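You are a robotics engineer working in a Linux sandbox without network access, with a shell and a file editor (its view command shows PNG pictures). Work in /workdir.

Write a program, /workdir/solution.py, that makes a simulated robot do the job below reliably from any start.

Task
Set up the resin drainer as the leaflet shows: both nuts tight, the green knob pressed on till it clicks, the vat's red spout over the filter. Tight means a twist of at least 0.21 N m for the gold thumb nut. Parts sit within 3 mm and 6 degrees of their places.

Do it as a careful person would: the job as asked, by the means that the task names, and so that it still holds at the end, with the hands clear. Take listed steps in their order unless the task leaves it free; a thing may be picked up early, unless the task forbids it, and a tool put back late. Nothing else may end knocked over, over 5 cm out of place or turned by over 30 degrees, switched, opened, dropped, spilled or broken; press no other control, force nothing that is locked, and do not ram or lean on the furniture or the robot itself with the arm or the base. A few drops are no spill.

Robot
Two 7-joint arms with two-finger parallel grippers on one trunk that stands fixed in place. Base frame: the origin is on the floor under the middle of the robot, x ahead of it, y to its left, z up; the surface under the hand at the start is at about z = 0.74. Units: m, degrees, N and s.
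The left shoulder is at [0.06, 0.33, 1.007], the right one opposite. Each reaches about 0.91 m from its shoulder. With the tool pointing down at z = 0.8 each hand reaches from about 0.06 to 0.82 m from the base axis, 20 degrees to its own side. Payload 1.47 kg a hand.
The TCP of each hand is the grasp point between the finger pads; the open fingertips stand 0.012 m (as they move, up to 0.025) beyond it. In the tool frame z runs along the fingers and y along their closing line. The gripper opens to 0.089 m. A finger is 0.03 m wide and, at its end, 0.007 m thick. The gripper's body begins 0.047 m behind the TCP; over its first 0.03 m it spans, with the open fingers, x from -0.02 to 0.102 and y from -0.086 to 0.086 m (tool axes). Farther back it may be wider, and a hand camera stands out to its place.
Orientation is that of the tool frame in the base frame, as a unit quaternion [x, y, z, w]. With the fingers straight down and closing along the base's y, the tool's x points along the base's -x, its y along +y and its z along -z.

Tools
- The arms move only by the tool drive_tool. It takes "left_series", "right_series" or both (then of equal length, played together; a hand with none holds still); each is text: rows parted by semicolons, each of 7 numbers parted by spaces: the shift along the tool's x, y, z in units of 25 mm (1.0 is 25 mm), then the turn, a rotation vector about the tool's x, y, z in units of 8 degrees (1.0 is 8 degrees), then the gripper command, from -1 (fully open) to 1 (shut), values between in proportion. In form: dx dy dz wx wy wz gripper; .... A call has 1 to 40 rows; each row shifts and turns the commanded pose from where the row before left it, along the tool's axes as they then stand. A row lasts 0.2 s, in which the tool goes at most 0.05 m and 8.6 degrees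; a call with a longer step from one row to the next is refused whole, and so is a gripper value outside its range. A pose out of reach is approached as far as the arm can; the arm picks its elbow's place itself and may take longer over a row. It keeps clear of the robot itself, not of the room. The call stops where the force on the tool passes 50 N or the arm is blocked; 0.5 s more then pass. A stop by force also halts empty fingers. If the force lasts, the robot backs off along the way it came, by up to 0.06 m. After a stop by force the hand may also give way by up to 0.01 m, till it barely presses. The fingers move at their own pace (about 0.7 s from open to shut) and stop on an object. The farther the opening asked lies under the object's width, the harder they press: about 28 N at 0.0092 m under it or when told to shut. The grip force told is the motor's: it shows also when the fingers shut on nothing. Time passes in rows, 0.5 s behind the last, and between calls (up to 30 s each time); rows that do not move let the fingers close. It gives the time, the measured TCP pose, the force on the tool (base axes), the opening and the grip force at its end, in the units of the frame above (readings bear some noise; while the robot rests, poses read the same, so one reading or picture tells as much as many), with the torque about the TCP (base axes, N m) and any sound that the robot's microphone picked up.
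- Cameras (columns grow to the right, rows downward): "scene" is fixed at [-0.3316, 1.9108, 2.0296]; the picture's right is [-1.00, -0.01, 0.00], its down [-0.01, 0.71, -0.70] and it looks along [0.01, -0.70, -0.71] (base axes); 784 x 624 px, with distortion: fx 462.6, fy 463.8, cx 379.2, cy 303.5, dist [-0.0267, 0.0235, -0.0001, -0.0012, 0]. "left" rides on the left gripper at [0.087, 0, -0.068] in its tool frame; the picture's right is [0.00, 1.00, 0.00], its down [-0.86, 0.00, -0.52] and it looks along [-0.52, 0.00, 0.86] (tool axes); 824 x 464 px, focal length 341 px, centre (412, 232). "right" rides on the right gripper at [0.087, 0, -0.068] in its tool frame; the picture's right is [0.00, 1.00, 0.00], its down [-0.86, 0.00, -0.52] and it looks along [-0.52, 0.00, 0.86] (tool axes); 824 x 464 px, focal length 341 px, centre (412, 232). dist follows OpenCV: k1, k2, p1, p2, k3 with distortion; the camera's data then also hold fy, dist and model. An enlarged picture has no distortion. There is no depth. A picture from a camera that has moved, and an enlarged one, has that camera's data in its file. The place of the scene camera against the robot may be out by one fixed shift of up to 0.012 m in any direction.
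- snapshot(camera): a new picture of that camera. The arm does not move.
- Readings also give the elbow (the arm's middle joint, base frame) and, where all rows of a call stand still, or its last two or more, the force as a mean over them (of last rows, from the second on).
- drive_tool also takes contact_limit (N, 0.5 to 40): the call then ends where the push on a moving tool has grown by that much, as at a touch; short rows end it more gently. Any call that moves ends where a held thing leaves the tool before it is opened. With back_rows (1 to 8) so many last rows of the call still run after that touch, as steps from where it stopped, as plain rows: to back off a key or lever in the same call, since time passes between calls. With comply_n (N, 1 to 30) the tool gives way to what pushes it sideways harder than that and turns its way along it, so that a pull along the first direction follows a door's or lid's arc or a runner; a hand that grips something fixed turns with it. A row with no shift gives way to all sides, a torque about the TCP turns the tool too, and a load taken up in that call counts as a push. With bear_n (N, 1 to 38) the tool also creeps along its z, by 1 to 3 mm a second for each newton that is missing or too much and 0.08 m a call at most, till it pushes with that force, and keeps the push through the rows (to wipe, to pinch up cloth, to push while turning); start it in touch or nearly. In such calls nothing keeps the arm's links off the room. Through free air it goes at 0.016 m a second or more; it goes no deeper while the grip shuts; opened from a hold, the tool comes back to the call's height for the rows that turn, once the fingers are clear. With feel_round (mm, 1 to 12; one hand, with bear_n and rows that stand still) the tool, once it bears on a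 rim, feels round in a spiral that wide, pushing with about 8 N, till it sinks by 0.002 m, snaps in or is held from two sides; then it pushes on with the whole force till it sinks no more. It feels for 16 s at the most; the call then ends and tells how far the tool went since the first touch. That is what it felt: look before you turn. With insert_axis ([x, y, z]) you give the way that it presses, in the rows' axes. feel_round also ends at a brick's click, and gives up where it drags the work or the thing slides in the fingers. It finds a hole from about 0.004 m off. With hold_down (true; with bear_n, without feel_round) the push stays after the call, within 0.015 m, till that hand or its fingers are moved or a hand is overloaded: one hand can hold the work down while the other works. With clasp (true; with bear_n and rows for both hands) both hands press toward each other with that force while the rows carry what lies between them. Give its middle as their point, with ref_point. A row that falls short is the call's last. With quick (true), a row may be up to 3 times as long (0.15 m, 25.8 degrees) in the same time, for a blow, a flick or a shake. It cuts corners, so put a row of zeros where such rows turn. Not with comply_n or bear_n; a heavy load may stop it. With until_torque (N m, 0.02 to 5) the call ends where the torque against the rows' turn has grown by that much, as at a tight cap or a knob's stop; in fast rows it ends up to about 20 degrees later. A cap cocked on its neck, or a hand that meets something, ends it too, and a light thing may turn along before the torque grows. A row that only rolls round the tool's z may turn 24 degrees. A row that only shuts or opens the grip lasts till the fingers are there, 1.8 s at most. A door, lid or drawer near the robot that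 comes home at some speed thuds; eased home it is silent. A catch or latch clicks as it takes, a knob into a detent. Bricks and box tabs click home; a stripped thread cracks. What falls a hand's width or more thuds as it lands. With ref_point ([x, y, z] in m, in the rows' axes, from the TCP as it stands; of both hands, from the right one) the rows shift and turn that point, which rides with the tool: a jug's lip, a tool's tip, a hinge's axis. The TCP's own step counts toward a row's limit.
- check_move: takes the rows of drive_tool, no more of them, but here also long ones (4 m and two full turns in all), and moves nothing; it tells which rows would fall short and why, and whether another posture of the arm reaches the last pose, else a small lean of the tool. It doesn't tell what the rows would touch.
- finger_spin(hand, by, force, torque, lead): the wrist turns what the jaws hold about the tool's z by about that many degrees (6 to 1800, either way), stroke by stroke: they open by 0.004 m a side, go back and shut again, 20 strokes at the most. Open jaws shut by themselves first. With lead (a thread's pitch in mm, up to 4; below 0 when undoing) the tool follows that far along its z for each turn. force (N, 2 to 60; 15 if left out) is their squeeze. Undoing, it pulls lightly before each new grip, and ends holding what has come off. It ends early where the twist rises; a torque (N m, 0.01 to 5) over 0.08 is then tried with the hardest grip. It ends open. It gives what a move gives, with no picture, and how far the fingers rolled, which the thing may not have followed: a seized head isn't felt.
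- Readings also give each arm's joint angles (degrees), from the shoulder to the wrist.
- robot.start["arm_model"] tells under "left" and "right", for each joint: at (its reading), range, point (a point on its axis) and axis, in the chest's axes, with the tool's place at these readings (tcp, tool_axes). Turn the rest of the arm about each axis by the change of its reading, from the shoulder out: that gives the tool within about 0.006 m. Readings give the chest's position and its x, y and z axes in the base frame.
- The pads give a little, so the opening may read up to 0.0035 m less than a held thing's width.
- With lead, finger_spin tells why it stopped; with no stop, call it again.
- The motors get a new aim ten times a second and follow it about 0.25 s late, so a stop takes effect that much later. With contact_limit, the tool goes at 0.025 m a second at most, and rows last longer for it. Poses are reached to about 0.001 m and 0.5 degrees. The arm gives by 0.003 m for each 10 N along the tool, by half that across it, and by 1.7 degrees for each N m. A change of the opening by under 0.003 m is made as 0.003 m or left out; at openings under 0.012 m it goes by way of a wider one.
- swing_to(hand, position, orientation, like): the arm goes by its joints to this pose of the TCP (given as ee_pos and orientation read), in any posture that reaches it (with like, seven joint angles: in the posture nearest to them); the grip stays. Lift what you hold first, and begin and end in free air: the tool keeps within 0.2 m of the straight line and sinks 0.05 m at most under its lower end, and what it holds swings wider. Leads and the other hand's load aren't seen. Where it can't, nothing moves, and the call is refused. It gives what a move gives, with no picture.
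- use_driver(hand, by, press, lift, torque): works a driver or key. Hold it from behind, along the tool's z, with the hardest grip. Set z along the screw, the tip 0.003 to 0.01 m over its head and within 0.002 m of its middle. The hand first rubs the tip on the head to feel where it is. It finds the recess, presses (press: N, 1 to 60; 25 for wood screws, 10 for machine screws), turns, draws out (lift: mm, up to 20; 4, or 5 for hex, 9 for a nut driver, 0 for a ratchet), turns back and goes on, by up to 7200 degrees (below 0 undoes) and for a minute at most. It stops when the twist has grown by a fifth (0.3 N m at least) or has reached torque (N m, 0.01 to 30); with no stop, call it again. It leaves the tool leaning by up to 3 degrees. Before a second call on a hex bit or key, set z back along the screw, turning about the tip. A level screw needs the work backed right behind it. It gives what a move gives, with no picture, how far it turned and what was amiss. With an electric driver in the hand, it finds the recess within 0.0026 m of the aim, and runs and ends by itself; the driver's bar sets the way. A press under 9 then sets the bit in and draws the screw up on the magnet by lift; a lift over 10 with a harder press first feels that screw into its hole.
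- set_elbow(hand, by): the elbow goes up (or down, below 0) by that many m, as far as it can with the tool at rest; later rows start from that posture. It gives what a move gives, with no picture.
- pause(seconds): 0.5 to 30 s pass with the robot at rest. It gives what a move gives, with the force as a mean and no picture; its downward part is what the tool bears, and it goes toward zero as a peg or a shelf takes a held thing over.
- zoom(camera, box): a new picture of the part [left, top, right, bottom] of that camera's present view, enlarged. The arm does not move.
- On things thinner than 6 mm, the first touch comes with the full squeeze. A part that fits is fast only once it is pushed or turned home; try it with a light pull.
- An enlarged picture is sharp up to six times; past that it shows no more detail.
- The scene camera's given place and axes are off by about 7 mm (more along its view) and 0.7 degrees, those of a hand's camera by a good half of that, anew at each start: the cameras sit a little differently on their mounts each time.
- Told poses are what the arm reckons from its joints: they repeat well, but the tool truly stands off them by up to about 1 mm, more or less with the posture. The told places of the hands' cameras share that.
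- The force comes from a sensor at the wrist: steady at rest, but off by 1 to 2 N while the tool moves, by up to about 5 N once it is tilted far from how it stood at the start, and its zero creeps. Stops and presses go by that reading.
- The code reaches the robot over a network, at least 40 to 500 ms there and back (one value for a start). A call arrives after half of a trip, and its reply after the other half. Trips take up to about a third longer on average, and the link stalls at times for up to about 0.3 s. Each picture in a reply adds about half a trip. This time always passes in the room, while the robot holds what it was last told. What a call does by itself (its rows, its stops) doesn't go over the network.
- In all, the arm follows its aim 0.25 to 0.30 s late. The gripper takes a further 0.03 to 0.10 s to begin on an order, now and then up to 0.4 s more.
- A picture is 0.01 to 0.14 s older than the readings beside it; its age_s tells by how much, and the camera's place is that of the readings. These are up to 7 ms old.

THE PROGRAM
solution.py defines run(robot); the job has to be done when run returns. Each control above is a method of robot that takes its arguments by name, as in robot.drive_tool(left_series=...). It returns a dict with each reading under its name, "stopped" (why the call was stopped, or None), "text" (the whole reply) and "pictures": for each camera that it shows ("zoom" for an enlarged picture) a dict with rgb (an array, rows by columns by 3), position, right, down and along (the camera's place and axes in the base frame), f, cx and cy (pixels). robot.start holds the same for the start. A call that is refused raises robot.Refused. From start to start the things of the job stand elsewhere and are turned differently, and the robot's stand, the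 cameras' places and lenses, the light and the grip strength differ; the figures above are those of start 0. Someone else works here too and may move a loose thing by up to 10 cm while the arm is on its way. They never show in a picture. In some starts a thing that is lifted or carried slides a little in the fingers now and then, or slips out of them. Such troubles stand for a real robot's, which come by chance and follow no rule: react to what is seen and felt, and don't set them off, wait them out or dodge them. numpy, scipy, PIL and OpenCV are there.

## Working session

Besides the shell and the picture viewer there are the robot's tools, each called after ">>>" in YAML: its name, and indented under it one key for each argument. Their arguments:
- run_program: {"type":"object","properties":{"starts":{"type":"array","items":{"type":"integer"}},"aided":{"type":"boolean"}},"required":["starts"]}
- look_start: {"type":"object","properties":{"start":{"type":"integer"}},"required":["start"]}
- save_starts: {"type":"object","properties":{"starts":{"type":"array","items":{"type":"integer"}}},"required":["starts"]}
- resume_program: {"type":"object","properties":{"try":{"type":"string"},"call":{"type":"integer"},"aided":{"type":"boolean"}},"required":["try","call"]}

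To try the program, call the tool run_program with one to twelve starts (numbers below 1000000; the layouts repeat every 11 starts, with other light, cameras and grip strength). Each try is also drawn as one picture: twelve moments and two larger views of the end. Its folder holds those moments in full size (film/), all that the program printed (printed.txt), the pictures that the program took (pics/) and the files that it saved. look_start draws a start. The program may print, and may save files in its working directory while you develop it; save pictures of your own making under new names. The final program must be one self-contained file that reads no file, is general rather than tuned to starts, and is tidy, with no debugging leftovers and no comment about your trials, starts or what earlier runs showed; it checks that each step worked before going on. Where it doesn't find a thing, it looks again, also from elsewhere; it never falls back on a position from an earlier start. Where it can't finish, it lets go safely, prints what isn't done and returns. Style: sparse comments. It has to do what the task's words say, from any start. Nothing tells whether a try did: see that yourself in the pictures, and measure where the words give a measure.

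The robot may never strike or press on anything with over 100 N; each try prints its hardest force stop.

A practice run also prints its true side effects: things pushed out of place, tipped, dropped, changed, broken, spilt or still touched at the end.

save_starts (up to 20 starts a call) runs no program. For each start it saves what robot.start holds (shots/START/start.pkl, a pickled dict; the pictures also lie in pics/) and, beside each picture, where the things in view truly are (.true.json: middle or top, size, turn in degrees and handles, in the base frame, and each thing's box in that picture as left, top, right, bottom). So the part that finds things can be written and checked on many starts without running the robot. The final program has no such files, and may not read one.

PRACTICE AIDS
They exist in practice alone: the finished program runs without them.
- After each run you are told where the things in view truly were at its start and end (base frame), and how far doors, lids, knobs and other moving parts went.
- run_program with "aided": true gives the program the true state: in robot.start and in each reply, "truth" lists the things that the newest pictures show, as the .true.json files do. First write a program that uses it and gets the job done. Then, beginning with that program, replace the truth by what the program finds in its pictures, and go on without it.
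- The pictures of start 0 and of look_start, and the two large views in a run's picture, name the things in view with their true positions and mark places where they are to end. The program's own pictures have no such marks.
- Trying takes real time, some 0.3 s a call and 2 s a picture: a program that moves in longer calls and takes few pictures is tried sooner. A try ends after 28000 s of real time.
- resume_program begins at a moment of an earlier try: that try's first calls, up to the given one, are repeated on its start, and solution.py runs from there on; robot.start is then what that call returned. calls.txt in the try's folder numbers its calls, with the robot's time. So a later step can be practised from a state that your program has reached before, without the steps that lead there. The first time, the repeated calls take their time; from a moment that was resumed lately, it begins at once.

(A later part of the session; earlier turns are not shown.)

```bash
cd /workdir && cat src/e_view.py src/f_clear.py src/g_plan.py
```

```text
# ---------------------------------------------------------------- pictures and edge fitting

# Each colour is a stretch in (log R/G, log B/G), counted from the bench's green.
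HUES = {"bench": ((-0.08, -0.04), (0.05, 0.04)), "blue": ((-0.1, 0.45), (-0.2, 0.9)),
        "lime": ((-0.05, -0.38), (-0.12, -0.9)), "pink": ((0.58, 0.32), (1.0, 0.48)),
        "red": ((0.8, 0.13), (1.5, 0.05)), "orange": ((0.8, -0.1), (0.95, -0.7)),
        "yellow": ((0.45, -0.5), (0.48, -1.2)), "wood": ((0.42, -0.08), (0.58, -0.24)),
        "grey": ((0.26, 0.2), (0.4, 0.08))}


def hue_table():
    grid = np.stack(np.meshgrid(*[np.arange(-100, 100) / 50] * 2, indexing="ij"), -1)
    likeness = {}
    for name, ends in HUES.items():
        a, b = np.array(ends)
        share = np.clip((grid - a) @ (b - a) / ((b - a) ** 2).sum(), 0, 1)[..., None]
        likeness[name] = np.exp(-np.linalg.norm(grid - a - share * (b - a), axis=-1) / 0.03)
    total = sum(likeness.values())
    return {name: (value / total).astype(np.float32).ravel() for name, value in likeness.items()}


HUE_TABLE = hue_table()


class Lens:
    """What is learnt about a hand camera: how it truly sits, and how it renders the bench."""

    def __init__(self):
        self.mount, self.green = np.eye(4), None


class View:
    """One picture of a hand camera."""

    def __init__(self, picture, lens, tool, opening, arm):
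        self.lens, self.tool, self.arm = lens, tool, arm
        self.told = frame(picture["position"], Rotation.from_matrix(np.column_stack(
            [picture["right"], picture["down"], picture["along"]])).as_matrix())
        self.f, self.centre = picture["f"], np.array([picture["cx"], picture["cy"]]) - 0.5
        self.picture, self.rgb = picture, picture["rgb"]
        self.size = np.array(self.rgb.shape[1::-1])
        smooth = cv2.GaussianBlur(self.rgb.astype(np.float32), (0, 0), 0.8)
        tone = np.sqrt(smooth + 8.0)
        self.tone = 2.0 * tone - 1.3 * tone.mean(2, keepdims=True)
        self.screens = [(finger_mesh(opening, 1.5), tool)]
        logs = np.log(cv2.GaussianBlur(smooth, (0, 0), 0.8) + 6.0)
        if lens.green is None:
            uv = self.project(np.mgrid[0.25:1:40j, -0.45:0.45:40j, BENCH:BENCH:1j].reshape(3, -1).T)[0]
            seen = logs[tuple(uv[self.inside(uv)].astype(int).T[::-1])]
            greenness = seen[:, 1] - seen[:, 0]
            lens.green = np.median(seen[greenness > np.percentile(greenness, 50)], axis=0)
        logs -= lens.green
        cell = np.clip((logs[..., ::2] - logs[..., 1:2]) * 50 + 100.5, 0, 199).astype(np.uint16)
        self.hue, self.light = cell[..., 0] * 200 + cell[..., 1], logs[..., 1].astype(np.float16)

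    @property
    def camera(self):
        return self.told @ self.lens.mount

    def colour(self, names, where=...):
        """How much each pixel looks like one of the colours."""
        hue, light = self.hue[where], self.light[where].astype(np.float32)
        likeness = [HUE_TABLE[name][hue] for name in names if name in HUES]
        if "black" in names:
            likeness.append(np.clip((-0.55 - light) / 0.2, 0, 1) * (1 - HUE_TABLE["bench"][hue]))
        if "white" in names:
            likeness.append(np.clip((light + 0.25) / 0.2, 0, 1) * HUE_TABLE["grey"][hue])
        return np.minimum(sum(likeness), 1)

    def project(self, points):
        camera = self.camera
        local = (points - camera[:3, 3]) @ camera[:3, :3]
        return self.f * local[..., :2] / np.maximum(local[..., 2:], 1e-3) + self.centre, local[..., 2]

    def inside(self, uv, border=0):
        return ((uv >= border) & (uv <= self.size - 1 - border)).all(-1)

    def faces(self, mesh, pose):
        uv, depth = self.project(apply(pose, mesh.points))
        return (depth > 0.03).any() and (uv.max(0) > 0).all() and (uv.min(0) < self.size).all()

    def eye(self, pose):
        return (inverse(pose) @ self.camera)[:3, 3]

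    def shaded(self, points, balls):
        """Which points (rows) lie behind which balls (columns)."""
        eye = self.camera[:3, 3]
        rays, centres = points - eye, balls[:, :3] - eye
        along = unit(rays) @ centres.T
        return (((centres ** 2).sum(1) - along ** 2 < balls[:, 3] ** 2) & (along > -balls[:, 3])
                & (along - balls[:, 3] < np.linalg.norm(rays, axis=1)[:, None]))

    def hidden(self, points, bodies):
        """Which points lie behind the robot or one of the (mesh, pose) bodies."""
        uv, depth = self.project(points)
        out, bodies = self.shaded(points, self.arm).any(1), self.screens + bodies
        bounds = np.array([[*apply(pose, mesh.middle[None])[0], mesh.radius] for mesh, pose in bodies])
        for k in np.flatnonzero(self.shaded(points, bounds).any(0)):
            mesh, pose = bodies[k]
            t, z = self.project(apply(pose, mesh.facing(self.eye(pose))[0]))
            t, z = t[z.min(1) > 0.005], z[z.min(1) > 0.005]
            if not len(t):
                continue
            near = np.flatnonzero(~out & ((uv >= t.min((0, 1))) & (uv <= t.max((0, 1)))).all(1))
            corners = np.concatenate([t, np.ones((len(t), 3, 1))], 2)
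            flat = np.abs(np.linalg.det(corners)) < 1e-3
            if not len(near) or flat.all():
                continue
            weights = np.linalg.inv(corners[~flat]).transpose(2, 1, 0).astype(np.float32)
            w = np.column_stack([uv[near], np.ones(len(near))]).astype(np.float32) @ weights
            i, j = np.nonzero(w.min(0) >= 0)
            surface = 1 / (w[:, i, j].T / z[~flat][j]).sum(1)
            out[near[i[surface < depth[near[i]] - 0.002]]] = True
        return out

    def cover(self, bodies, balls=()):
        """A mask of the bodies and balls, a little wide."""
        mask = np.zeros(self.hue.shape, np.uint8)
        for mesh, pose in bodies:
            t, z = self.project(apply(pose, mesh.facing(self.eye(pose))[0]))
            for corners in t[z.min(1) > 0.005].round().astype(np.int32):
                cv2.fillConvexPoly(mask, corners, 1)
        for ball in balls:
            uv, depth = self.project(ball[:3])
            if depth > ball[3]:
                cv2.circle(mask, (int(uv[0]), int(uv[1])), int(1.2 * self.f * ball[3] / depth), 1, -1)
        return cv2.dilate(mask, np.ones((7, 7), np.uint8)).astype(np.float32)

    def plan(self, image, z, corner, cell, shape):
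        """The image as it lies on the level z: rows along x, columns along y."""
        camera = self.camera
        lens = np.array([[self.f, 0, self.centre[0]], [0, self.f, self.centre[1]], [0, 0, 1]])
        warp = lens @ camera[:3, :3].T @ np.column_stack([Y * cell, X * cell, [*corner, z] - camera[:3, 3]])
        ahead = warp[2, 0] * np.arange(shape[1]) + warp[2, 1] * np.arange(shape[0])[:, None] + warp[2, 2] > 0.03
        flat = cv2.warpPerspective(image, warp, shape[::-1], flags=cv2.INTER_LINEAR | cv2.WARP_INVERSE_MAP)
        return flat * ahead[..., None]

    def sample(self, image, uv):
        uv = uv.astype(np.float32)
        return cv2.remap(image, uv[..., 0], uv[..., 1], cv2.INTER_LINEAR, borderMode=cv2.BORDER_REPLICATE)


class Outline:
    """Points on the edges that a body shows in a view, and the contrast met across each."""

    def __init__(self, view, mesh, pose, others, count=400):
        self.view = view
        shown = mesh.facing(view.eye(pose))[1]
        uv, depth = view.project(apply(pose, mesh.edges[shown]))
        length = np.linalg.norm(uv[:, 1] - uv[:, 0], axis=1) * (depth.min(1) > 0.03)
        total = np.concatenate([[0], np.cumsum(length)])
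        marks = np.arange(1.0, total[-1], max(3.0, total[-1] / count / 2))
        k = np.searchsorted(total, marks) - 1
        self.edge, self.share = shown[k], ((marks - total[k]) / length[k])[:, None]
        self.along = unit(uv[k, 1] - uv[k, 0])
        self.local = mesh.edges[self.edge, 0] * (1 - self.share) + mesh.edges[self.edge, 1] * self.share
        world = apply(pose, self.local)
        keep = view.inside(view.project(world)[0], 4) & ~view.hidden(world, [(mesh, pose), *others])
        self.portion = keep.mean() if len(keep) else 0.0
        self.edge, self.share, self.along, self.local = (
            v[keep] for v in (self.edge, self.share, self.along, self.local))
        self.across = self.along[:, ::-1] * [1, -1]

    def scan(self, pose, reach):
        """Read the contrast up to reach (m) to both sides of the edges at this pose."""
        view, camera = self.view, self.view.camera
        self.world = apply(pose, self.local)
        uv, depth = view.project(self.world)
        self.scale = view.f / np.maximum(depth, 0.03)
        self.pixels = int(np.clip(reach * np.median(self.scale), 3, 70))
        steps = np.arange(-self.pixels - 1, self.pixels + 2)[:, None]
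        line = uv[:, None] + steps * self.across[:, None]
        profile = sum(view.sample(view.tone, line + s * self.along[:, None]) for s in (-1.5, 0, 1.5)) / 3
        self.contrast = np.linalg.norm(profile[:, 2:] - profile[:, :-2], axis=2) * view.inside(line[:, 1:-1], 1)
        tilt = -(self.across * (uv - view.centre)).sum(1) / view.f
        self.slope = np.column_stack([self.across, tilt]) @ camera[:3, :3].T * self.scale[:, None]

    def jacobian(self, origin):
        """Pixels across each edge per shift and turn of the body about origin."""
        return np.hstack([self.slope, np.cross(self.world - origin, self.slope)])

    def merit(self):
        """How much of an edge there is at each offset."""
        c = self.contrast
        ridge = c - 0.7 * cv2.blur(c, (9, 1))
        return np.sqrt(np.clip(ridge / 1.2, 0, 1)).astype(np.float32)

    def nearest(self):
        """Offset (pixels) of the best edge near each point, and a weight for it."""
        c, rows = self.contrast, np.arange(len(self.contrast))
        offsets = np.arange(1, c.shape[1] - 1) - self.pixels
        peak = (c[:, 1:-1] >= c[:, :-2]) & (c[:, 1:-1] > c[:, 2:])
        score = peak * np.sqrt(c[:, 1:-1]) * np.exp(-(offsets / self.pixels) ** 2)
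        k = score.argmax(1)
        a, b, d = c[rows, k], c[rows, k + 1], c[rows, k + 2]
        found = offsets[k] + np.clip(0.5 * (a - d) / np.minimum(a - 2 * b + d, -1e-6), -0.5, 0.5)
        return found, np.clip((b - 0.2) / 0.5, 0, 1) * peak[rows, k]


# ---------------------------------------------------------------- clearance

def gripper_balls(opening):
    """Balls (x, y, z, radius) round the gripper in the tool frame, with the margin each needs."""
    w, tip = opening * 500, fingertip(opening) * 1000
    knee = np.array([np.interp(w, (0, 13.5, 29, 44.5), v) for v in ((41, 54, 66, 76), (-48, -52, -62, -73))])
    balls = [(x, y, z, 29) for x in (-4, 12) for y in (-28, 0, 28) for z in (-72,)]
    balls += [(0, y, z, 44) for y in (-16, 16) for z in (-100, -130)]
    balls += [(-42, 0, -103, 27), (50, 0, -112, 22), (70, 0, -100, 20), (90, 0, -86, 29)]
    for s in (1, -1):
        balls += [(x, s * (w + 3.5), tip - 3.5, 5) for x in (-11.5, -4, 4, 11.5)]
        balls += [(x, s * (w + 6.5), tip - z, 8.5) for x in (-9, 0, 9) for z in (15, 26, 37)]
        for t in (0, 1 / 3, 2 / 3, 1):
            y, z = (1 - t) * np.array([w + 8, tip - 50]) + t * knee
            balls.append((0, s * y, z, 15))
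        balls.append((0, s * (knee[0] + 35) / 2, knee[1] / 2 - 45, 18))
    return np.array(balls) / 1000


ARM_BALLS = [np.array(balls) / 1000 for balls in (
    [(0, 0, 110, 80), (10, 0, 200, 75), (52, 0, 293, 95)],
    [(-55, 0, 50, 80), (-77, 0, 130, 65), (-77, 0, 200, 65), (-77, 0, 270, 75), (-77, 0, 342, 80)],
    [(-45, 0, 0, 65), (-76, 0, -25, 55), (-76, 0, 30, 55), (-76, 0, 80, 50)])]


def carried(poses, balls):
    """The balls, put at each of the poses."""
    centres = apply(poses, balls[:, :3])
    return np.concatenate([centres, np.broadcast_to(balls[:, 3:], centres.shape[:-1] + (1,))], -1)


def arm_balls(links):
    return np.concatenate([carried(link, balls) for link, balls in zip(links, ARM_BALLS)], -2)


def ball_gaps(a, b):
    """Least gap between two sets of balls, for each leading index."""
    d = np.linalg.norm(a[..., :, None, :3] - b[..., None, :, :3], axis=-1)
    return (d - a[..., :, None, 3] - b[..., None, :, 3]).min((-1, -2))


class Obstacle:
    FAR = 0.04

    def __init__(self, solids, pose=np.eye(4)):
        self.solids = [(inverse(pose @ at), size) for at, size in solids]
        signs = np.array(np.meshgrid(*[(-1, 1)] * 3)).reshape(3, -1).T
        corners = np.concatenate([apply(pose @ at, signs * size[:3]) for at, size in solids])
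        self.low, self.high = corners.min(0) - self.FAR, corners.max(0) + self.FAR

    def gaps(self, balls):
        """Least gap to each set of balls (sets by balls by 4), up to FAR."""
        near = np.ones(balls.shape[:2], bool)
        for k in range(3):
            near &= (balls[..., k] + balls[..., 3] > self.low[k]) & (balls[..., k] - balls[..., 3] < self.high[k])
        out = np.full(near.shape, self.FAR)
        near_balls = balls[near]
        least = np.full(len(near_balls), self.FAR)
        for into, size in self.solids if len(near_balls) else ():
            x, y, z = (np.abs(apply(into, near_balls[:, :3])) - size[:3] + [size[3], size[3], 0]).T
            side = np.hypot(np.maximum(x, 0), np.maximum(y, 0)) + np.minimum(np.maximum(x, y), 0) - size[3]
            d = np.hypot(np.maximum(side, 0), np.maximum(z, 0)) + np.minimum(np.maximum(side, z), 0)
            least = np.minimum(least, d - near_balls[:, 3])
        out[near] = least
        return out.min(1)


def trunk(chains):
    """The robot's own stand."""
    solids = [drum(90, 0, 1420, (-50, 0)), box(300, 200, 1350, 1650, (0, 0)), box(260, 860, 560, 760, (30, 0))]
    return Obstacle(solids + [drum(80, 700, 1080, chain.shoulder[:2] * 1000) for chain in chains])
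# ---------------------------------------------------------------- planning

HOME = np.array([15.0, -25.0, 0.0, 120.0, 0.0, 80.0, 0.0])


class Stroke:
    """A straight move to or from a working pose, with the jaws' opening and what they hold."""

    def __init__(self, world=(0, 0, 0), back=0.0, opening=WIDEST, load=None, cost=0.0):
        self.world, self.back, self.opening, self.load, self.cost = np.array(world, float), back, opening, load, cost

    def poses(self, working, share):
        return shift(*self.world * share) @ working @ shift(0, 0, -self.back * share)

    def shares(self, step):
        return np.linspace(0, 1, int((np.linalg.norm(self.world) + self.back) / step) + 2)


class Way:
    """How one hand comes to a working pose and leaves it."""

    def __init__(self, hand, index, pose, come, go, joints, cost, blockers):
        self.hand, self.index, self.pose, self.come, self.go = hand, index, pose, come, go
        self.joints, self.cost, self.blockers = joints, cost, blockers
        self.grip = None


def load_balls(name, in_hand):
    return np.column_stack([apply(in_hand, part(name).skin), np.full(len(part(name).skin), 0.002)])


class Planner:
    """Plans for one hand among the things as they stand now."""

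    def __init__(self, rig, hand, room, poses):
        self.hand, self.chain, self.now = hand, rig.chain[hand], rig.joints(hand)
        self.things = {name: Obstacle(part(name).solids, pose) for name, pose in poses.items()}
        self.things["room"] = Obstacle(room)
        self.trunk = trunk(rig.chain.values())
        links = rig.chain[other(hand)].links(rig.joints(other(hand)))
        self.mate = np.concatenate([arm_balls(links), carried(links[3], gripper_balls(WIDEST)[::3])])

    def gaps(self, balls, skip=()):
        return {name: thing.gaps(balls) for name, thing in self.things.items() if name not in skip}

    def own_gap(self, arm, hand):
        """Gap of an arm and its hand to the rest of the robot."""
        both = np.concatenate([arm[:, 1:], hand], 1)
        return np.minimum.reduce([self.trunk.gaps(both), ball_gaps(both, self.mate) - 0.02,
                                  ball_gaps(hand, arm[:, :5])])

    def hand_gaps(self, poses, stroke, work, touched):
        """Gaps of the gripper and its load along a stroke; the fingers may reach round the work."""
        along = np.stack([stroke.poses(poses, share) for share in stroke.shares(0.012)], 1)
        balls = gripper_balls(stroke.opening)
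        gaps = self.gaps(carried(along, balls).reshape(len(poses), -1, 4), [work])
        if stroke.load is not None:
            swept = carried(along[:, ::2], stroke.load).reshape(len(poses), -1, 4)
            for name, gap in self.gaps(swept, ["room", work, *touched]).items():
                gaps[name] = np.minimum(gaps[name], gap)
        elif work in self.things:
            gaps[work] = self.things[work].gaps(carried(along, balls).reshape(len(poses), -1, 4)) + 0.0075
        return gaps

    def posture_cost(self, q, travel):
        elbow = self.chain.links(q)[1][:, 2, 3] - self.chain.shoulder[2]
        return (np.maximum(0, 30 - self.chain.room(q)) / 25 + np.maximum(0, 55 - q[:, 3]) / 30
                + np.maximum(0, 0.1 - elbow) * 4 + np.abs(q - HOME)[:, :6].sum(1) / 700
                + travel * np.abs(q - self.now).max(1) / 250)

    def way(self, poses, come, go, work=None, touched=(), movable=(), travel=1.0, costs=0.0):
        """The best way to one of the poses, or None. Things in movable may stand in it, at a price."""
        def price(gaps):
            total = np.zeros(len(next(iter(gaps.values()))))
            for name, gap in gaps.items():
                total += np.where(gap < 0, 4.0 if name in movable else np.inf, 0)
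            near = [gap for name, gap in gaps.items() if name not in ("room", work, *touched)]
            return total + np.clip(1 - np.min(near, axis=0, initial=1) / 0.015, 0, 1)

        index = np.flatnonzero(np.linalg.norm(poses[:, :3, 3] - self.chain.shoulder, axis=1) < 0.91)
        if not len(index):
            return None
        inward, outward = (self.hand_gaps(poses[index], stroke, work, touched) for stroke in (come, go))
        gaps = {name: np.minimum(inward.get(name, 1), outward.get(name, 1)) for name in {*inward, *outward}}
        cost = price(gaps) + (np.zeros(len(poses)) + costs)[index]
        free = np.flatnonzero(np.isfinite(cost))
        if not len(free):
            return None
        k, q = self.chain.solve(poses[index[free]], step=7.0, margin=10.0)
        k = free[k]
        cost = cost[k] + self.posture_cost(q, travel)
        order = np.argsort(cost)
        for batch in np.split(order, [40, 200, 800, 2400])[:4]:
            if not len(batch):
                break
            working, total = poses[index[k[batch]]], cost[batch]
            arms, ends, sound = [], [], np.ones(len(batch), bool)
            for stroke in (come, go):
                at = q[batch]
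                for share in stroke.shares(0.03):
                    at, left = self.chain.follow(at, stroke.poses(working, share), 3 if share else 0)
                    links = self.chain.links(at)
                    arms.append(arm_balls(links))
                    sound &= (left < 5e-4) & (self.chain.room(at) > 8) & (at[:, 3] > 29)
                    sound &= self.own_gap(arms[-1], carried(links[3], gripper_balls(stroke.opening)[:14])) > 0.005
                ends.append(at)
            arm_gaps = {name: gap - 0.004 for name, gap in self.gaps(np.concatenate(arms, 1)).items()}
            total = np.where(sound, total + price(arm_gaps), np.inf)
            best = total.argmin()
            if np.isfinite(total[best]):
                j = k[batch[best]]
                blockers = {name for name in movable if name in gaps and min(gaps[name][j], arm_gaps[name][best]) < 0}
                return Way(self.hand, index[j], working[best], come, go, ends[0][best],
                           total[best] + come.cost + go.cost, blockers)
        return None

    def clearance(self, q, opening, load):
        """Least gap of the whole arm at each posture."""
        links = self.chain.links(q)
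        arm, balls = arm_balls(links), gripper_balls(opening)
        hand = carried(links[3], balls if load is None else np.concatenate([balls, load[::2]]))
        own = self.own_gap(arm, np.concatenate([hand[:, :14], hand[:, 14::6]], 1))
        return np.minimum(np.min(list(self.gaps(np.concatenate([arm, hand], 1)).values()), axis=0), own + 0.02)

    def route(self, goal, opening, load, seed=0):
        """Postures that lead to goal along free straight lines in joint space, or None."""
        ends = np.array([self.now, goal])
        end_tools, end_gaps = self.chain.tool(ends), self.clearance(ends, opening, load)

        def free(a, b):
            q = a + (b - a) * np.linspace(0, 1, int(np.linalg.norm(b - a) / 1.2) + 2)[:, None]
            for some in (q[::8], q):
                tools = self.chain.tool(some)[:, :3, 3]
                away = np.linalg.norm(tools[:, None] - end_tools[:, :3, 3], axis=2)
                needed = np.minimum(0.028, (np.minimum(end_gaps, 0.012) - 0.002 + 0.15 * away).min(1))
                if (self.clearance(some, opening, load) < needed).any():
                    return False
            return True

        rng, nodes, known = np.random.default_rng(seed), ends, {}
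        for attempt in range(7):
            if attempt:
                more = self.detours(ends, end_tools, attempt, rng)
                nodes = np.concatenate([nodes, more[self.clearance(more, opening, load) > 0.028]])
            length = np.abs(nodes[:, None] - nodes).max(2) + 0.3 * np.linalg.norm(nodes[:, None] - nodes, axis=2) + 45
            for _ in range(40):
                for (i, j), good in known.items():
                    length[i, j] = length[j, i] = length[i, j] if good else np.inf
                before = dijkstra(length, indices=1, return_predecessors=True)[1]
                if before[0] < 0:
                    break
                path = [0]
                while path[-1] != 1:
                    path.append(before[path[-1]])
                for leg in zip(path, path[1:]):
                    if leg not in known:
                        known[leg] = free(*nodes[list(leg)])
                    if not known[leg]:
                        break
                else:
                    return nodes[path[1:]]
        return None

    def detours(self, ends, tools, attempt, rng):
        """Postures to go by: the ends raised and drawn in, then more and more scattered ones."""
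        share = rng.random((12 * attempt, 1))
        q = np.concatenate([np.repeat(ends, 8, axis=0), ends[0] * (1 - share) + ends[1] * share])
        q[16:] += rng.normal(0, 8 * (attempt - 1), q[16:].shape)
        start = self.chain.tool(q)
        inward = unit((self.chain.shoulder - start[:, :3, 3]) * [1, 1, 0])
        step = inward * rng.uniform(0, 0.07 * attempt, (len(q), 1)) + Z * rng.uniform(0.03, 0.2, (len(q), 1))
        step[16:, 2] = np.maximum(0, BENCH + rng.uniform(0.25, 0.5, len(q) - 16) - start[16:, 2, 3])
        for share in np.linspace(0.25, 1, 4):
            q = self.chain.follow(q, shift(*step.T * share) @ start, 2)[0]
        return q[(self.chain.room(q) > 10) & (q[:, 3] > 35)]
```

```bash
cd /workdir && cat src/h_rig.py src/i_fit.py src/j_world.py dev/load.py dev/t_survey.py dev/build.py
```

```text
# ---------------------------------------------------------------- the robot

class Rig:
    """The robot's calls, in terms of poses."""

    def __init__(self, robot):
        self.robot, self.state = robot, dict(robot.start)
        chest = frame(self.state["chest position"], np.array(self.state["chest axes"]).T)
        self.chain = {hand: Chain(self.state["arm_model"][hand], chest) for hand in HANDS}
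        self.lens = {hand: Lens() for hand in HANDS}
        self.asked = {hand: self.opening(hand) for hand in HANDS}

    def call(self, name, **arguments):
        try:
            reply = getattr(self.robot, name)(**arguments)
        except self.robot.Refused as refusal:
            raise Trouble(f"{name} was refused: {refusal}") from None
        self.state.update(reply)
        return reply

    def tool(self, hand):
        return frame(self.state[hand + "_ee_pos"], Rotation.from_quat(self.state[hand + "_orientation"]).as_matrix())

    def joints(self, hand):
        return np.array(self.state[hand + "_joint angles"], float)

    def opening(self, hand):
        return float(self.state[hand + "_opening"])

    def force(self, hand):
        return np.array(self.state[hand + "_ft_force"], float)

    def view(self, hand, picture):
        return View(picture, self.lens[hand], self.tool(hand), self.opening(hand))

    def snapshot(self, hand):
        return self.view(hand, self.call("snapshot", camera=hand)["pictures"][hand])

    def zoom(self, hand, box):
        return self.view(hand, self.call("zoom", camera=hand, box=[int(v) for v in box])["pictures"]["zoom"])

    def rows(self, hand, steps, **options):
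        """Play (shift, turn) steps, given along the tool's axes."""
        grip = np.clip(1 - 2 * self.asked[hand] / WIDEST, -1, 1)
        text = ";".join(" ".join(f"{v:.4f}" for v in (*step[:3] / 0.025, *np.degrees(step[3:]) / 8, grip))
                        for step in np.asarray(steps, float))
        return self.call("drive_tool", **{hand + "_series": text}, **options)

    def drive(self, hand, *goals, speed=0.1, rest=0, **options):
        """Straight lines through the goals."""
        here, steps = self.tool(hand), []
        for goal in goals:
            turn = turn_between(here, goal)
            count = int(max(apart(here, goal) / (0.2 * speed), np.degrees(np.linalg.norm(turn)) / 5)) + 1
            for k in range(count):
                along = blend(here, goal, k / count)[:3, :3].T @ (goal[:3, 3] - here[:3, 3])
                steps.append(np.concatenate([along, turn]) / count)
            here = goal
        steps += [np.zeros(6)] * rest
        for first in range(0, len(steps), 40):
            reply = self.rows(hand, steps[first:first + 40], **options)
            if reply["stopped"]:
                break
        return reply

    def jaws(self, hand, opening):
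        self.asked[hand] = min(opening, WIDEST)
        return self.rows(hand, np.zeros((1, 6)))

    def swing(self, hand, goal):
        """To a posture, in legs short enough for the arm to keep to the line in joint space."""
        chain, start = self.chain[hand], self.joints(hand)
        path = chain.tool(start + (goal - start) * np.linspace(0, 1, 21)[:, None])[:, :3, 3]
        line = path[0] + (path[-1] - path[0]) * np.linspace(0, 1, 21)[:, None]
        if np.linalg.norm(path - line, axis=1).max() > 0.14 or path[:, 2].min() < min(path[[0, -1], 2]) - 0.03:
            self.swing(hand, (start + goal) / 2)
            return self.swing(hand, goal)
        pose = chain.tool(goal)
        reply = self.call("swing_to", hand=hand, position=pose[:3, 3].tolist(), like=goal.tolist(),
                          orientation=Rotation.from_matrix(pose[:3, :3]).as_quat().tolist())
        if reply["stopped"]:
            raise Trouble(f"the {hand} arm stopped: {reply['stopped']}")
        return reply
# ---------------------------------------------------------------- fitting shapes to pictures

UNITS = np.array([0.001] * 3 + [np.pi / 180] * 3)


class Guess:
    """A thing's pose and its slack: mm along, then degrees about, the axes of a frame."""

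    def __init__(self, name, pose, slack, about=None):
        self.name, self.part, self.pose = name, part(name), pose
        about = shift(*pose[:3, 3]) if about is None else about
        self.origin, self.moved = about[:3, 3].copy(), np.zeros(6)
        self.basis = np.kron(np.eye(2), about[:3, :3]) * slack * UNITS
        if self.part.round:
            axis = pose[:3, 2]
            if np.linalg.norm(np.cross(axis, self.origin - pose[:3, 3])) < 0.005:
                self.basis[3:] -= np.outer(axis, axis) @ self.basis[3:]
        self.outlines, self.doubt = [], np.eye(6)

    def nudge(self, step):
        move = self.basis @ step
        self.pose = shift(*self.origin) @ twist(move) @ shift(*-self.origin) @ self.pose
        self.origin, self.moved = self.origin + move[:3], self.moved + step

    def trace(self, views, others):
        outlines = (Outline(view, self.part.mesh, self.pose, others) for view in views if view.faces(self.part.mesh, self.pose))
        self.outlines = [outline for outline in outlines if len(outline.local) >= 8]

    def search(self):
        """Try a grid over the three freedoms that show most, and go to where the edges lie best."""
        if not self.outlines:
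            return
        lever = np.hstack([np.ones(3), np.full(3, 0.7 * self.part.mesh.radius)])
        for outline in self.outlines:
            outline.scan(self.pose, 3 * np.linalg.norm(self.basis * lever[:, None], 2))
        slopes = [outline.jacobian(self.origin) @ self.basis for outline in self.outlines]
        stacked = np.concatenate(slopes)
        gains, ways = np.linalg.svd(stacked / np.sqrt(len(stacked)), full_matrices=False)[1:]
        pitch = max(1.0, (np.prod(np.maximum(5 * gains[:3], 1.5)) / 6000) ** (1 / 3))
        ticks = [np.arange(-int(2.5 * gain / pitch), int(2.5 * gain / pitch) + 1) * pitch / max(gain, 1e-6)
                 for gain in gains[:3]]
        steps = np.stack(np.meshgrid(*ticks), -1).reshape(-1, 3) @ ways[:3]
        total, skip = np.zeros(len(steps)), len(stacked) // 900 + 1
        for outline, slope in zip(self.outlines, slopes):
            merit = cv2.GaussianBlur(outline.merit()[::skip], (9, 1), 0.6 * pitch)
            at = np.clip(steps @ slope[::skip].T + outline.pixels + 0.5, 0, 2 * outline.pixels).astype(np.int32)
            total += merit[np.arange(len(merit)), at].sum(1)
        self.nudge(steps[(total * skip / len(stacked) - 0.004 * ((steps + self.moved) ** 2).sum(1)).argmax()])

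    def support(self):
        """The share of the visible outline that lies on edges."""
        hits = []
        for outline in self.outlines:
            outline.scan(self.pose, 0.002)
            offset, weight = outline.nearest()
            hits.append(weight * (np.abs(offset) < 1.0 + 0.0006 * outline.scale))
        return np.concatenate(hits).mean() if hits else 0.0

    def error(self, point):
        """How far a point of the thing may still be off, in m."""
        arm = apply(self.pose, np.array([point]))[0] - self.origin
        moves = self.basis[:3] + np.cross(self.basis[3:].T, arm).T
        return np.sqrt(np.trace(moves @ self.doubt @ moves.T))


def settle(guesses, reaches, lenses=()):
    """Least squares on the edges, for the guesses and for the mounts of the lenses."""
    mount_slack = np.array([4, 4, 4, 0.5, 0.5, 0.5]) * UNITS
    size = 6 * (len(guesses) + len(lenses))
    for reach in reaches:
        rows, offsets, weights, noises = [np.zeros((0, size))], [[]], [[]], [[]]
        for k, guess in enumerate(guesses):
            for outline in guess.outlines:
                outline.scan(guess.pose, reach)
                offset, weight = outline.nearest()
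                row = np.zeros((len(offset), size // 6, 6))
                row[:, k] = outline.jacobian(guess.origin) @ guess.basis
                if outline.view.lens in lenses:
                    camera = outline.view.camera
                    row[:, len(guesses) + lenses.index(outline.view.lens)] = (
                        -outline.jacobian(camera[:3, 3]) @ np.kron(np.eye(2), camera[:3, :3]) * mount_slack)
                rows.append(row.reshape(-1, size))
                offsets.append(offset)
                weights.append(weight * min(0.5, np.sqrt(12 / len(offset))))
                noises.append(np.hypot(0.4, max(0.0003, reach / 8) * outline.scale))
        rows, offsets, weights, noises = (np.concatenate(v) for v in (rows, offsets, weights, noises))
        rows, offsets = rows / noises[:, None], offsets / noises
        moved = np.concatenate([guess.moved for guess in guesses] + [
            np.concatenate([lens.mount[:3, 3], turn_between(np.eye(4), lens.mount)]) / mount_slack for lens in lenses])
        step = np.zeros(size)
        for _ in range(4):
            weighted = rows.T * (weights / (1 + (offsets - rows @ step) ** 2 / 3) ** 1.5)
            doubt = np.linalg.inv(weighted @ rows + np.eye(size))
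            step = doubt @ (weighted @ offsets - moved)
        for k, guess in enumerate(guesses):
            guess.nudge(step[6 * k:6 * k + 6])
            guess.doubt = doubt[6 * k:6 * k + 6, 6 * k:6 * k + 6]
        for lens, change in zip(lenses, step.reshape(-1, 6)[len(guesses):]):
            lens.mount = lens.mount @ twist(change * mount_slack)


def fit(guess, views, others, first=0.002):
    guess.trace(views, others)
    guess.search()
    guess.trace(views, others)
    settle([guess], (first, 0.002, 0.0015))
    return guess


def tint(name, pose, views, others):
    """Of the thing's visible surface: the shares in its own colours and in the bench's, and its size in points."""
    thing, own, bench = part(name), [], []
    for view in views:
        points = apply(pose, thing.skin[((view.eye(pose) - thing.skin) * thing.facing).sum(1) > 0.3 * np.linalg.norm(view.eye(pose))])
        uv, depth = view.project(points)
        uv = uv[view.inside(uv, 1) & (depth > 0.03) & ~view.hidden(points, others)]
        where = tuple(uv.round().astype(int).T[::-1])
        own.append(view.colour(thing.colours, where))
        bench.append(view.colour(("bench",), where))
    own, bench = np.concatenate(own), np.concatenate(bench)
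    return (own.mean(), bench.mean(), len(own)) if len(own) else (0.0, 0.0, 0)


# ---------------------------------------------------------------- finding things by their colour

CORNER, CELL, CELLS = np.array([0.1, -0.9]), 0.005, (210, 360)


class Ballot:
    """The pictures' votes on where in space a colour is, known things left out."""

    def __init__(self, views, colours, known):
        self.views, self.sheets = views, []
        for view in views:
            valid = 1 - view.cover(view.screens, view.arm)
            for name, pose in known.items():
                if view.faces(part(name).mesh, pose):
                    cover = view.cover([(part(name).mesh, pose)])
                    valid *= 1 - cover * (1 if name == "leaflet" else view.colour(part(name).colours))
            vote = 0.65 * view.colour(colours) + 0.35 * (1 - view.colour(("bench",))) * (colours != ("bench",))
            self.sheets.append(np.dstack([vote * valid, valid]))

    def level(self, z):
        votes = sum(view.plan(sheet, z, CORNER, CELL, CELLS) for view, sheet in zip(self.views, self.sheets))
        return (votes[..., 0] / (votes[..., 1] + 0.4)).astype(np.float32)

    def candidates(self, name, rest, allowed, count):
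        """The places where the thing's shape, resting so, holds most votes: (score, pose)."""
        thing = part(name)
        points = apply(rest, thing.mesh.points)
        low, high = points[:, 2].min(), points[:, 2].max()
        layers = int(np.clip((high - low) / 0.012, 2, 5))
        heights = low + (np.arange(layers) + 0.5) / layers * (high - low)
        half = int(np.hypot(*points[:, :2].T).max() / CELL) + 5
        grid = np.mgrid[-half:half + 1, -half:half + 1].reshape(2, -1).T * CELL
        solid = Obstacle(thing.solids, rest)
        gaps = np.array([solid.gaps(np.column_stack([grid, np.full(len(grid), z), np.zeros(len(grid))])[:, None])
                         for z in heights]).reshape(layers, 2 * half + 1, -1)
        body = (gaps < 0.001).astype(np.float32)
        around = cv2.floodFill((gaps.min(0) < 0.004).astype(np.uint8), None, (0, 0), 2)[1] == 2
        halo = around & (gaps.min(0) < 0.018)
        kernels = (body / body.sum() - halo / halo.sum() / layers).astype(np.float32)
        levels = [self.level(BENCH + z) for z in heights]
        upright = abs(rest[2, 2]) > 0.999
        yaws = [0] if thing.round and upright else np.arange(0, 360, 7.5 if half > 20 else 15)
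        scores = np.array([allowed * sum(
            cv2.filter2D(level, -1, cv2.warpAffine(kernel, cv2.getRotationMatrix2D((half, half), yaw, 1), kernel.shape))
            for level, kernel in zip(levels, kernels)) for yaw in yaws])
        found = []
        for _ in range(count):
            k, i, j = np.unravel_index(scores.argmax(), scores.shape)
            found.append((scores[k, i, j], shift(*CORNER + np.array([i, j]) * CELL, BENCH) @ rot_z(yaws[k]) @ rest))
            near = max(4, half // 3)
            scores[np.abs(wrap(np.array(yaws) - yaws[k])) < 50, max(i - near, 0):i + near, max(j - near, 0):j + near] = 0
        return found
# ---------------------------------------------------------------- what stands where

SEARCH_ORDER = ("leaflet", "cradle", "base", "block", "vat", "post1", "post2", "scraper", "funnel", "knob", "cap",
                "filter", "spindle", "roll", "bottle", "nut1", "nut2")
IN_BLOCK = {"post": [mm(*at, 6) for at in BLOCK_HOLES], "scraper": [mm(104, -26, 6)]}


def middle(name, pose):
    return apply(pose, part(name).mesh.middle[None])[0]


class World:
    def __init__(self):
        self.poses = {}
        self.low, self.high = np.array([0.22, -0.55]), np.array([1.015, 0.5])

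    def room(self):
        """The bench and the walls behind and beside it, and wherever the leaflet may be while it is not found."""
        solids = [box(840, 1700, 700, 740, (620, 0)), box(100, 2000, 0, 2000, (self.high[0] * 1000 + 50, 0)),
                  box(2000, 100, 0, 2000, (600, self.low[1] * 1000 - 50))]
        if "leaflet" not in self.poses:
            solids += [box(820, 1500, 700, 950, (620, 0)), box(300, 800, 700, 1020, (900, -400))]
        return solids

    def bodies(self, *without):
        return [(part(name).mesh, pose) for name, pose in self.poses.items() if name not in without]

    def measure_bench(self, views):
        green = cv2.morphologyEx((Ballot(views, ("bench",), {}).level(BENCH) > 0.3).astype(np.uint8),
                                 cv2.MORPH_OPEN, np.ones((3, 3), np.uint8))
        labels, stats = cv2.connectedComponentsWithStats(green)[1:3]
        top = labels == 1 + stats[1:, cv2.CC_STAT_AREA].argmax()
        rows, columns = np.flatnonzero(top.sum(1) > 30), np.flatnonzero(top.sum(0) > 30)
        self.low, self.high = (CORNER + np.array([rows[k], columns[k]]) * CELL for k in (0, -1))

    def judge(self, guess, views):
        """How well the fitted thing explains the pictures: about 1 if it is there, under 0.5 if not."""
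        own, bench, seen = tint(guess.name, guess.pose, views, self.bodies(guess.name))
        if kind(guess.name) == "post":
            return guess.support() + 0.2 * (1 - bench)
        return (guess.support() + 0.2) * min(1.0, 0.3 + 1.4 * own) * (1 - bench) * min(1.0, seen / 12)

    def overlaps(self, name, pose):
        points = apply(pose, part(name).skin)
        balls = np.column_stack([points, np.zeros(len(points))])[:, None]
        return any((Obstacle(part(known).solids, at).gaps(balls) < -0.003).mean() > 0.1
                   for known, at in self.poses.items() if known != name and (known != "block" or kind(name) not in IN_BLOCK))

    def find(self, name, views, near=None, enough=0.6):
        """Look for a thing anywhere on the bench, or within 0.13 m of near. Notes its pose if it is found."""
        self.poses.pop(name, None)
        thing, others = part(name), self.bodies()
        cells = CORNER + np.stack(np.mgrid[:CELLS[0], :CELLS[1]], -1) * CELL
        allowed = ((cells > self.low - 0.01) & (cells < self.high + 0.01)).all(2)
        if near is not None:
            allowed &= np.linalg.norm(cells - near[:2], axis=2) < 0.13

        def guesses():
            if kind(name) in IN_BLOCK and "block" in self.poses:
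                places = [self.poses["block"] @ at for at in IN_BLOCK[kind(name)]]
                yield [Guess(name, pose, (1.5, 1.5, 0, 1.5, 1.5, 2), pose) for pose in places]
            ballot, slack = Ballot(views, thing.colours, self.poses), max(6, 90 * thing.mesh.radius)
            for rest in thing.rests:
                places = [pose for score, pose in ballot.candidates(name, rest, allowed, 4) if score > 0.1]
                yield [Guess(name, pose, (slack, slack, 0, 0, 0, 4), shift(*middle(name, pose))) for pose in places]

        best, found = enough, None
        for group in guesses():
            for guess in group:
                if not self.overlaps(name, guess.pose):
                    score = self.judge(fit(guess, views, others, 0.004), views)
                    if score > best:
                        best, found = score, guess.pose
            if best > 0.85:
                break
        if found is not None:
            self.poses[name] = found
        return best * (found is not None)

    @staticmethod
    def finger_guess(views):
        """The open fingers, which stand out where the brightest of several pictures is taken."""
        first, brightest = views[0], np.max([view.rgb for view in views], axis=(0, 3))
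        dark = np.percentile(brightest[380:], 15)
        flat = np.clip((brightest - dark) * 2 + 120, 120, 220).astype(np.uint8)
        view = View(dict(first.picture, rgb=np.dstack([flat] * 3)), first.lens, first.tool, WIDEST, first.arm[:0])
        view.screens = []
        for slack in (6, 3, 0.5):
            guess = fit(Guess("fingers", view.tool, (slack, slack, slack, 0, 0, 0), view.tool), [view], [], 0.003)
            view.lens.mount = inverse(view.told) @ view.tool @ inverse(guess.pose) @ view.camera
        guess = Guess("fingers", view.tool, (0.15, 0.15, 0.15, 0, 0, 0), view.tool)
        guess.trace([view], [])
        return guess

    def calibrate(self, views, fingers, names):
        """Fit a camera's mount to its own fingers and to the things that it saw from several sides."""
        guesses = [Guess(name, self.poses[name], (4, 4, 0, 0, 0, 2)) for name in names]
        for reaches in ((0.005, 0.004, 0.003), (0.002, 0.002, 0.0015)):
            for guess in guesses:
                guess.trace(views, self.bodies(guess.name))
            settle(guesses + [fingers], reaches, [views[0].lens])

    def survey(self, views):
        groups = [[view for view in views if view.lens is lens] for lens in {view.lens: 0 for view in views}]
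        fingers = [self.finger_guess(group) for group in groups]
        self.measure_bench(views)
        for names, enough in ((SEARCH_ORDER[:5], 0.3), (SEARCH_ORDER, 0.6)):
            self.scores = {name: self.find(name, views, enough=enough) for name in names}
            for group, guess in zip(groups, fingers):
                self.calibrate(group, guess, [name for name in SEARCH_ORDER[1:5] if name in self.poses])
import glob,sys,pickle,time
for _f in sorted(glob.glob('/workdir/src/[a-y]_*.py')): exec(compile(open(_f).read(),_f,'exec'))
np.set_printoptions(precision=3,suppress=True,linewidth=170)
def savei(n,im): cv2.imwrite(n,np.ascontiguousarray(im[...,::-1]))
def start(s): return pickle.load(open(f'/workdir/shots/{s}/start.pkl','rb'))
exec(open('/workdir/dev/truth.py').read())
L0={h:Lens() for h in HANDS}
def lview(f,lens=None):
    d=pickle.load(open(f,'rb')); t=d['told']
    if lens is None:
        lens=Lens(); lens.mount=d['mount']; lens.green=d.get('green',np.log(np.array([95,125,100.])).astype('f4'))
    v=View(dict(rgb=d['rgb'],position=t[:3,3],right=t[:3,0],down=t[:3,1],along=t[:3,2],f=d['f'],cx=d['centre'][0]+.5,cy=d['centre'][1]+.5),lens,d['tool'],d['opening'],d.get('arm',np.zeros((0,4)))); v.hand=d['hand']; v.opening=d['opening']
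    return v
def overlay(v,bodies,box=None,k=3,gain=1.4):
    box=box or (0,0,824,464); im=cv2.resize(np.clip(v.rgb[box[1]:box[3],box[0]:box[2]]*gain,0,255).astype('u1'),None,fx=k,fy=k,interpolation=cv2.INTER_CUBIC)
    for i,(m,p) in enumerate(bodies):
        o=Outline(v,m,p,bodies[:i]+bodies[i+1:],150)
        for u in (v.project(apply(p,o.local))[0]-box[:2]+.5)*k-.5: cv2.circle(im,(int(round(u[0])),int(round(u[1]))),1 if k>1.2 else 0,(255,255,0) if i%2 else (0,255,255),-1)
    return im
def tposes(L):
    res={}
    for t in L:
        k=NAMES[t['name']]
        if k in('post','nut'): k+='2' if k+'1' in res else '1'
        res[k]=tpose(t)
    return res
def survey(s,run='011'):
    d=pickle.load(open(f'/workdir/runs/{run}_start{s}/survey.pkl','rb')); lens={h:Lens() for h in HANDS}; vs=[]; seen={}
    for v in d['views']:
        h=v['hand']; st=v['state']
        vs.append(View(v['pic'],lens[h],frame(st[h+'_ee_pos'],Rotation.from_quat(st[h+'_orientation']).as_matrix()),st[h+'_opening'],armb(d['start'],st,other(h)))); vs[-1].hand=h
        for t in st.get('truth',[]): seen[(t['name'],tuple(np.round(np.array(t['centre'])*50)))]=t
    return vs,tposes(seen.values())
CC=dict(bench=(0,90,0),blue=(0,0,255),lime=(120,255,0),pink=(255,100,255),red=(255,0,0),orange=(255,128,0),yellow=(255,255,0),wood=(170,120,70),grey=(128,128,128))
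def classes(v):
    im=sum(v.colour([n])[...,None]*np.array(c) for n,c in CC.items())
    k=v.colour(['black'])[...,None]; w=v.colour(['white'])[...,None]
    return (im*(1-k)*(1-w)+255*w).astype('u1')

def armb(s0,st,h):
    chest=frame(s0["chest position"], np.array(s0["chest axes"]).T); links=Chain(s0['arm_model'][h],chest).links(st[h+'_joint angles'])
    return np.concatenate([arm_balls(links),carried(links[3],gripper_balls(WIDEST))])
exec(open('/workdir/dev/load.py').read())
def err(n,P,T):
    o=[]
    for k,t in T.items():
        if kind(k)==kind(n): o.append((np.linalg.norm((P[:3,3]-t[:3,3]))*1000, 0 if part(n).round else wrap(heading(P)-heading(t),360/part(n).symmetry)))
    return min(o) if o else (0,0)
for s in map(int,sys.argv[1:]):
    vs,T=survey(s); t0=time.time(); w=World(); w.survey(vs)
    print(s,w.low,w.high,round(time.time()-t0,1),[np.r_[l.mount[:3,3]*1000,np.degrees(turn_between(np.eye(4),l.mount))].round(1).tolist() for l in (vs[0].lens,vs[1].lens)])
    print('   ',' '.join(f'{n[:4]}:{w.scores[n]:.2f}'+('/%.0f/%.0f'%err(n,w.poses[n],T) if n in w.poses else '/MISSING') for n in SEARCH_ORDER),flush=True)
    pickle.dump((w.poses,[vs[0].lens.mount,vs[1].lens.mount],w.low,w.high),open(f'/tmp/w{s}.pkl','wb'))
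import glob,sys
parts=[open(f).read() for f in sorted(glob.glob('/workdir/src/[a-y]_*.py'))]
parts+=[open(f).read() for f in sys.argv[1:]]
open('/workdir/solution.py','w').write('\n\n'.join(p.rstrip('\n')+'\n' for p in parts))
```

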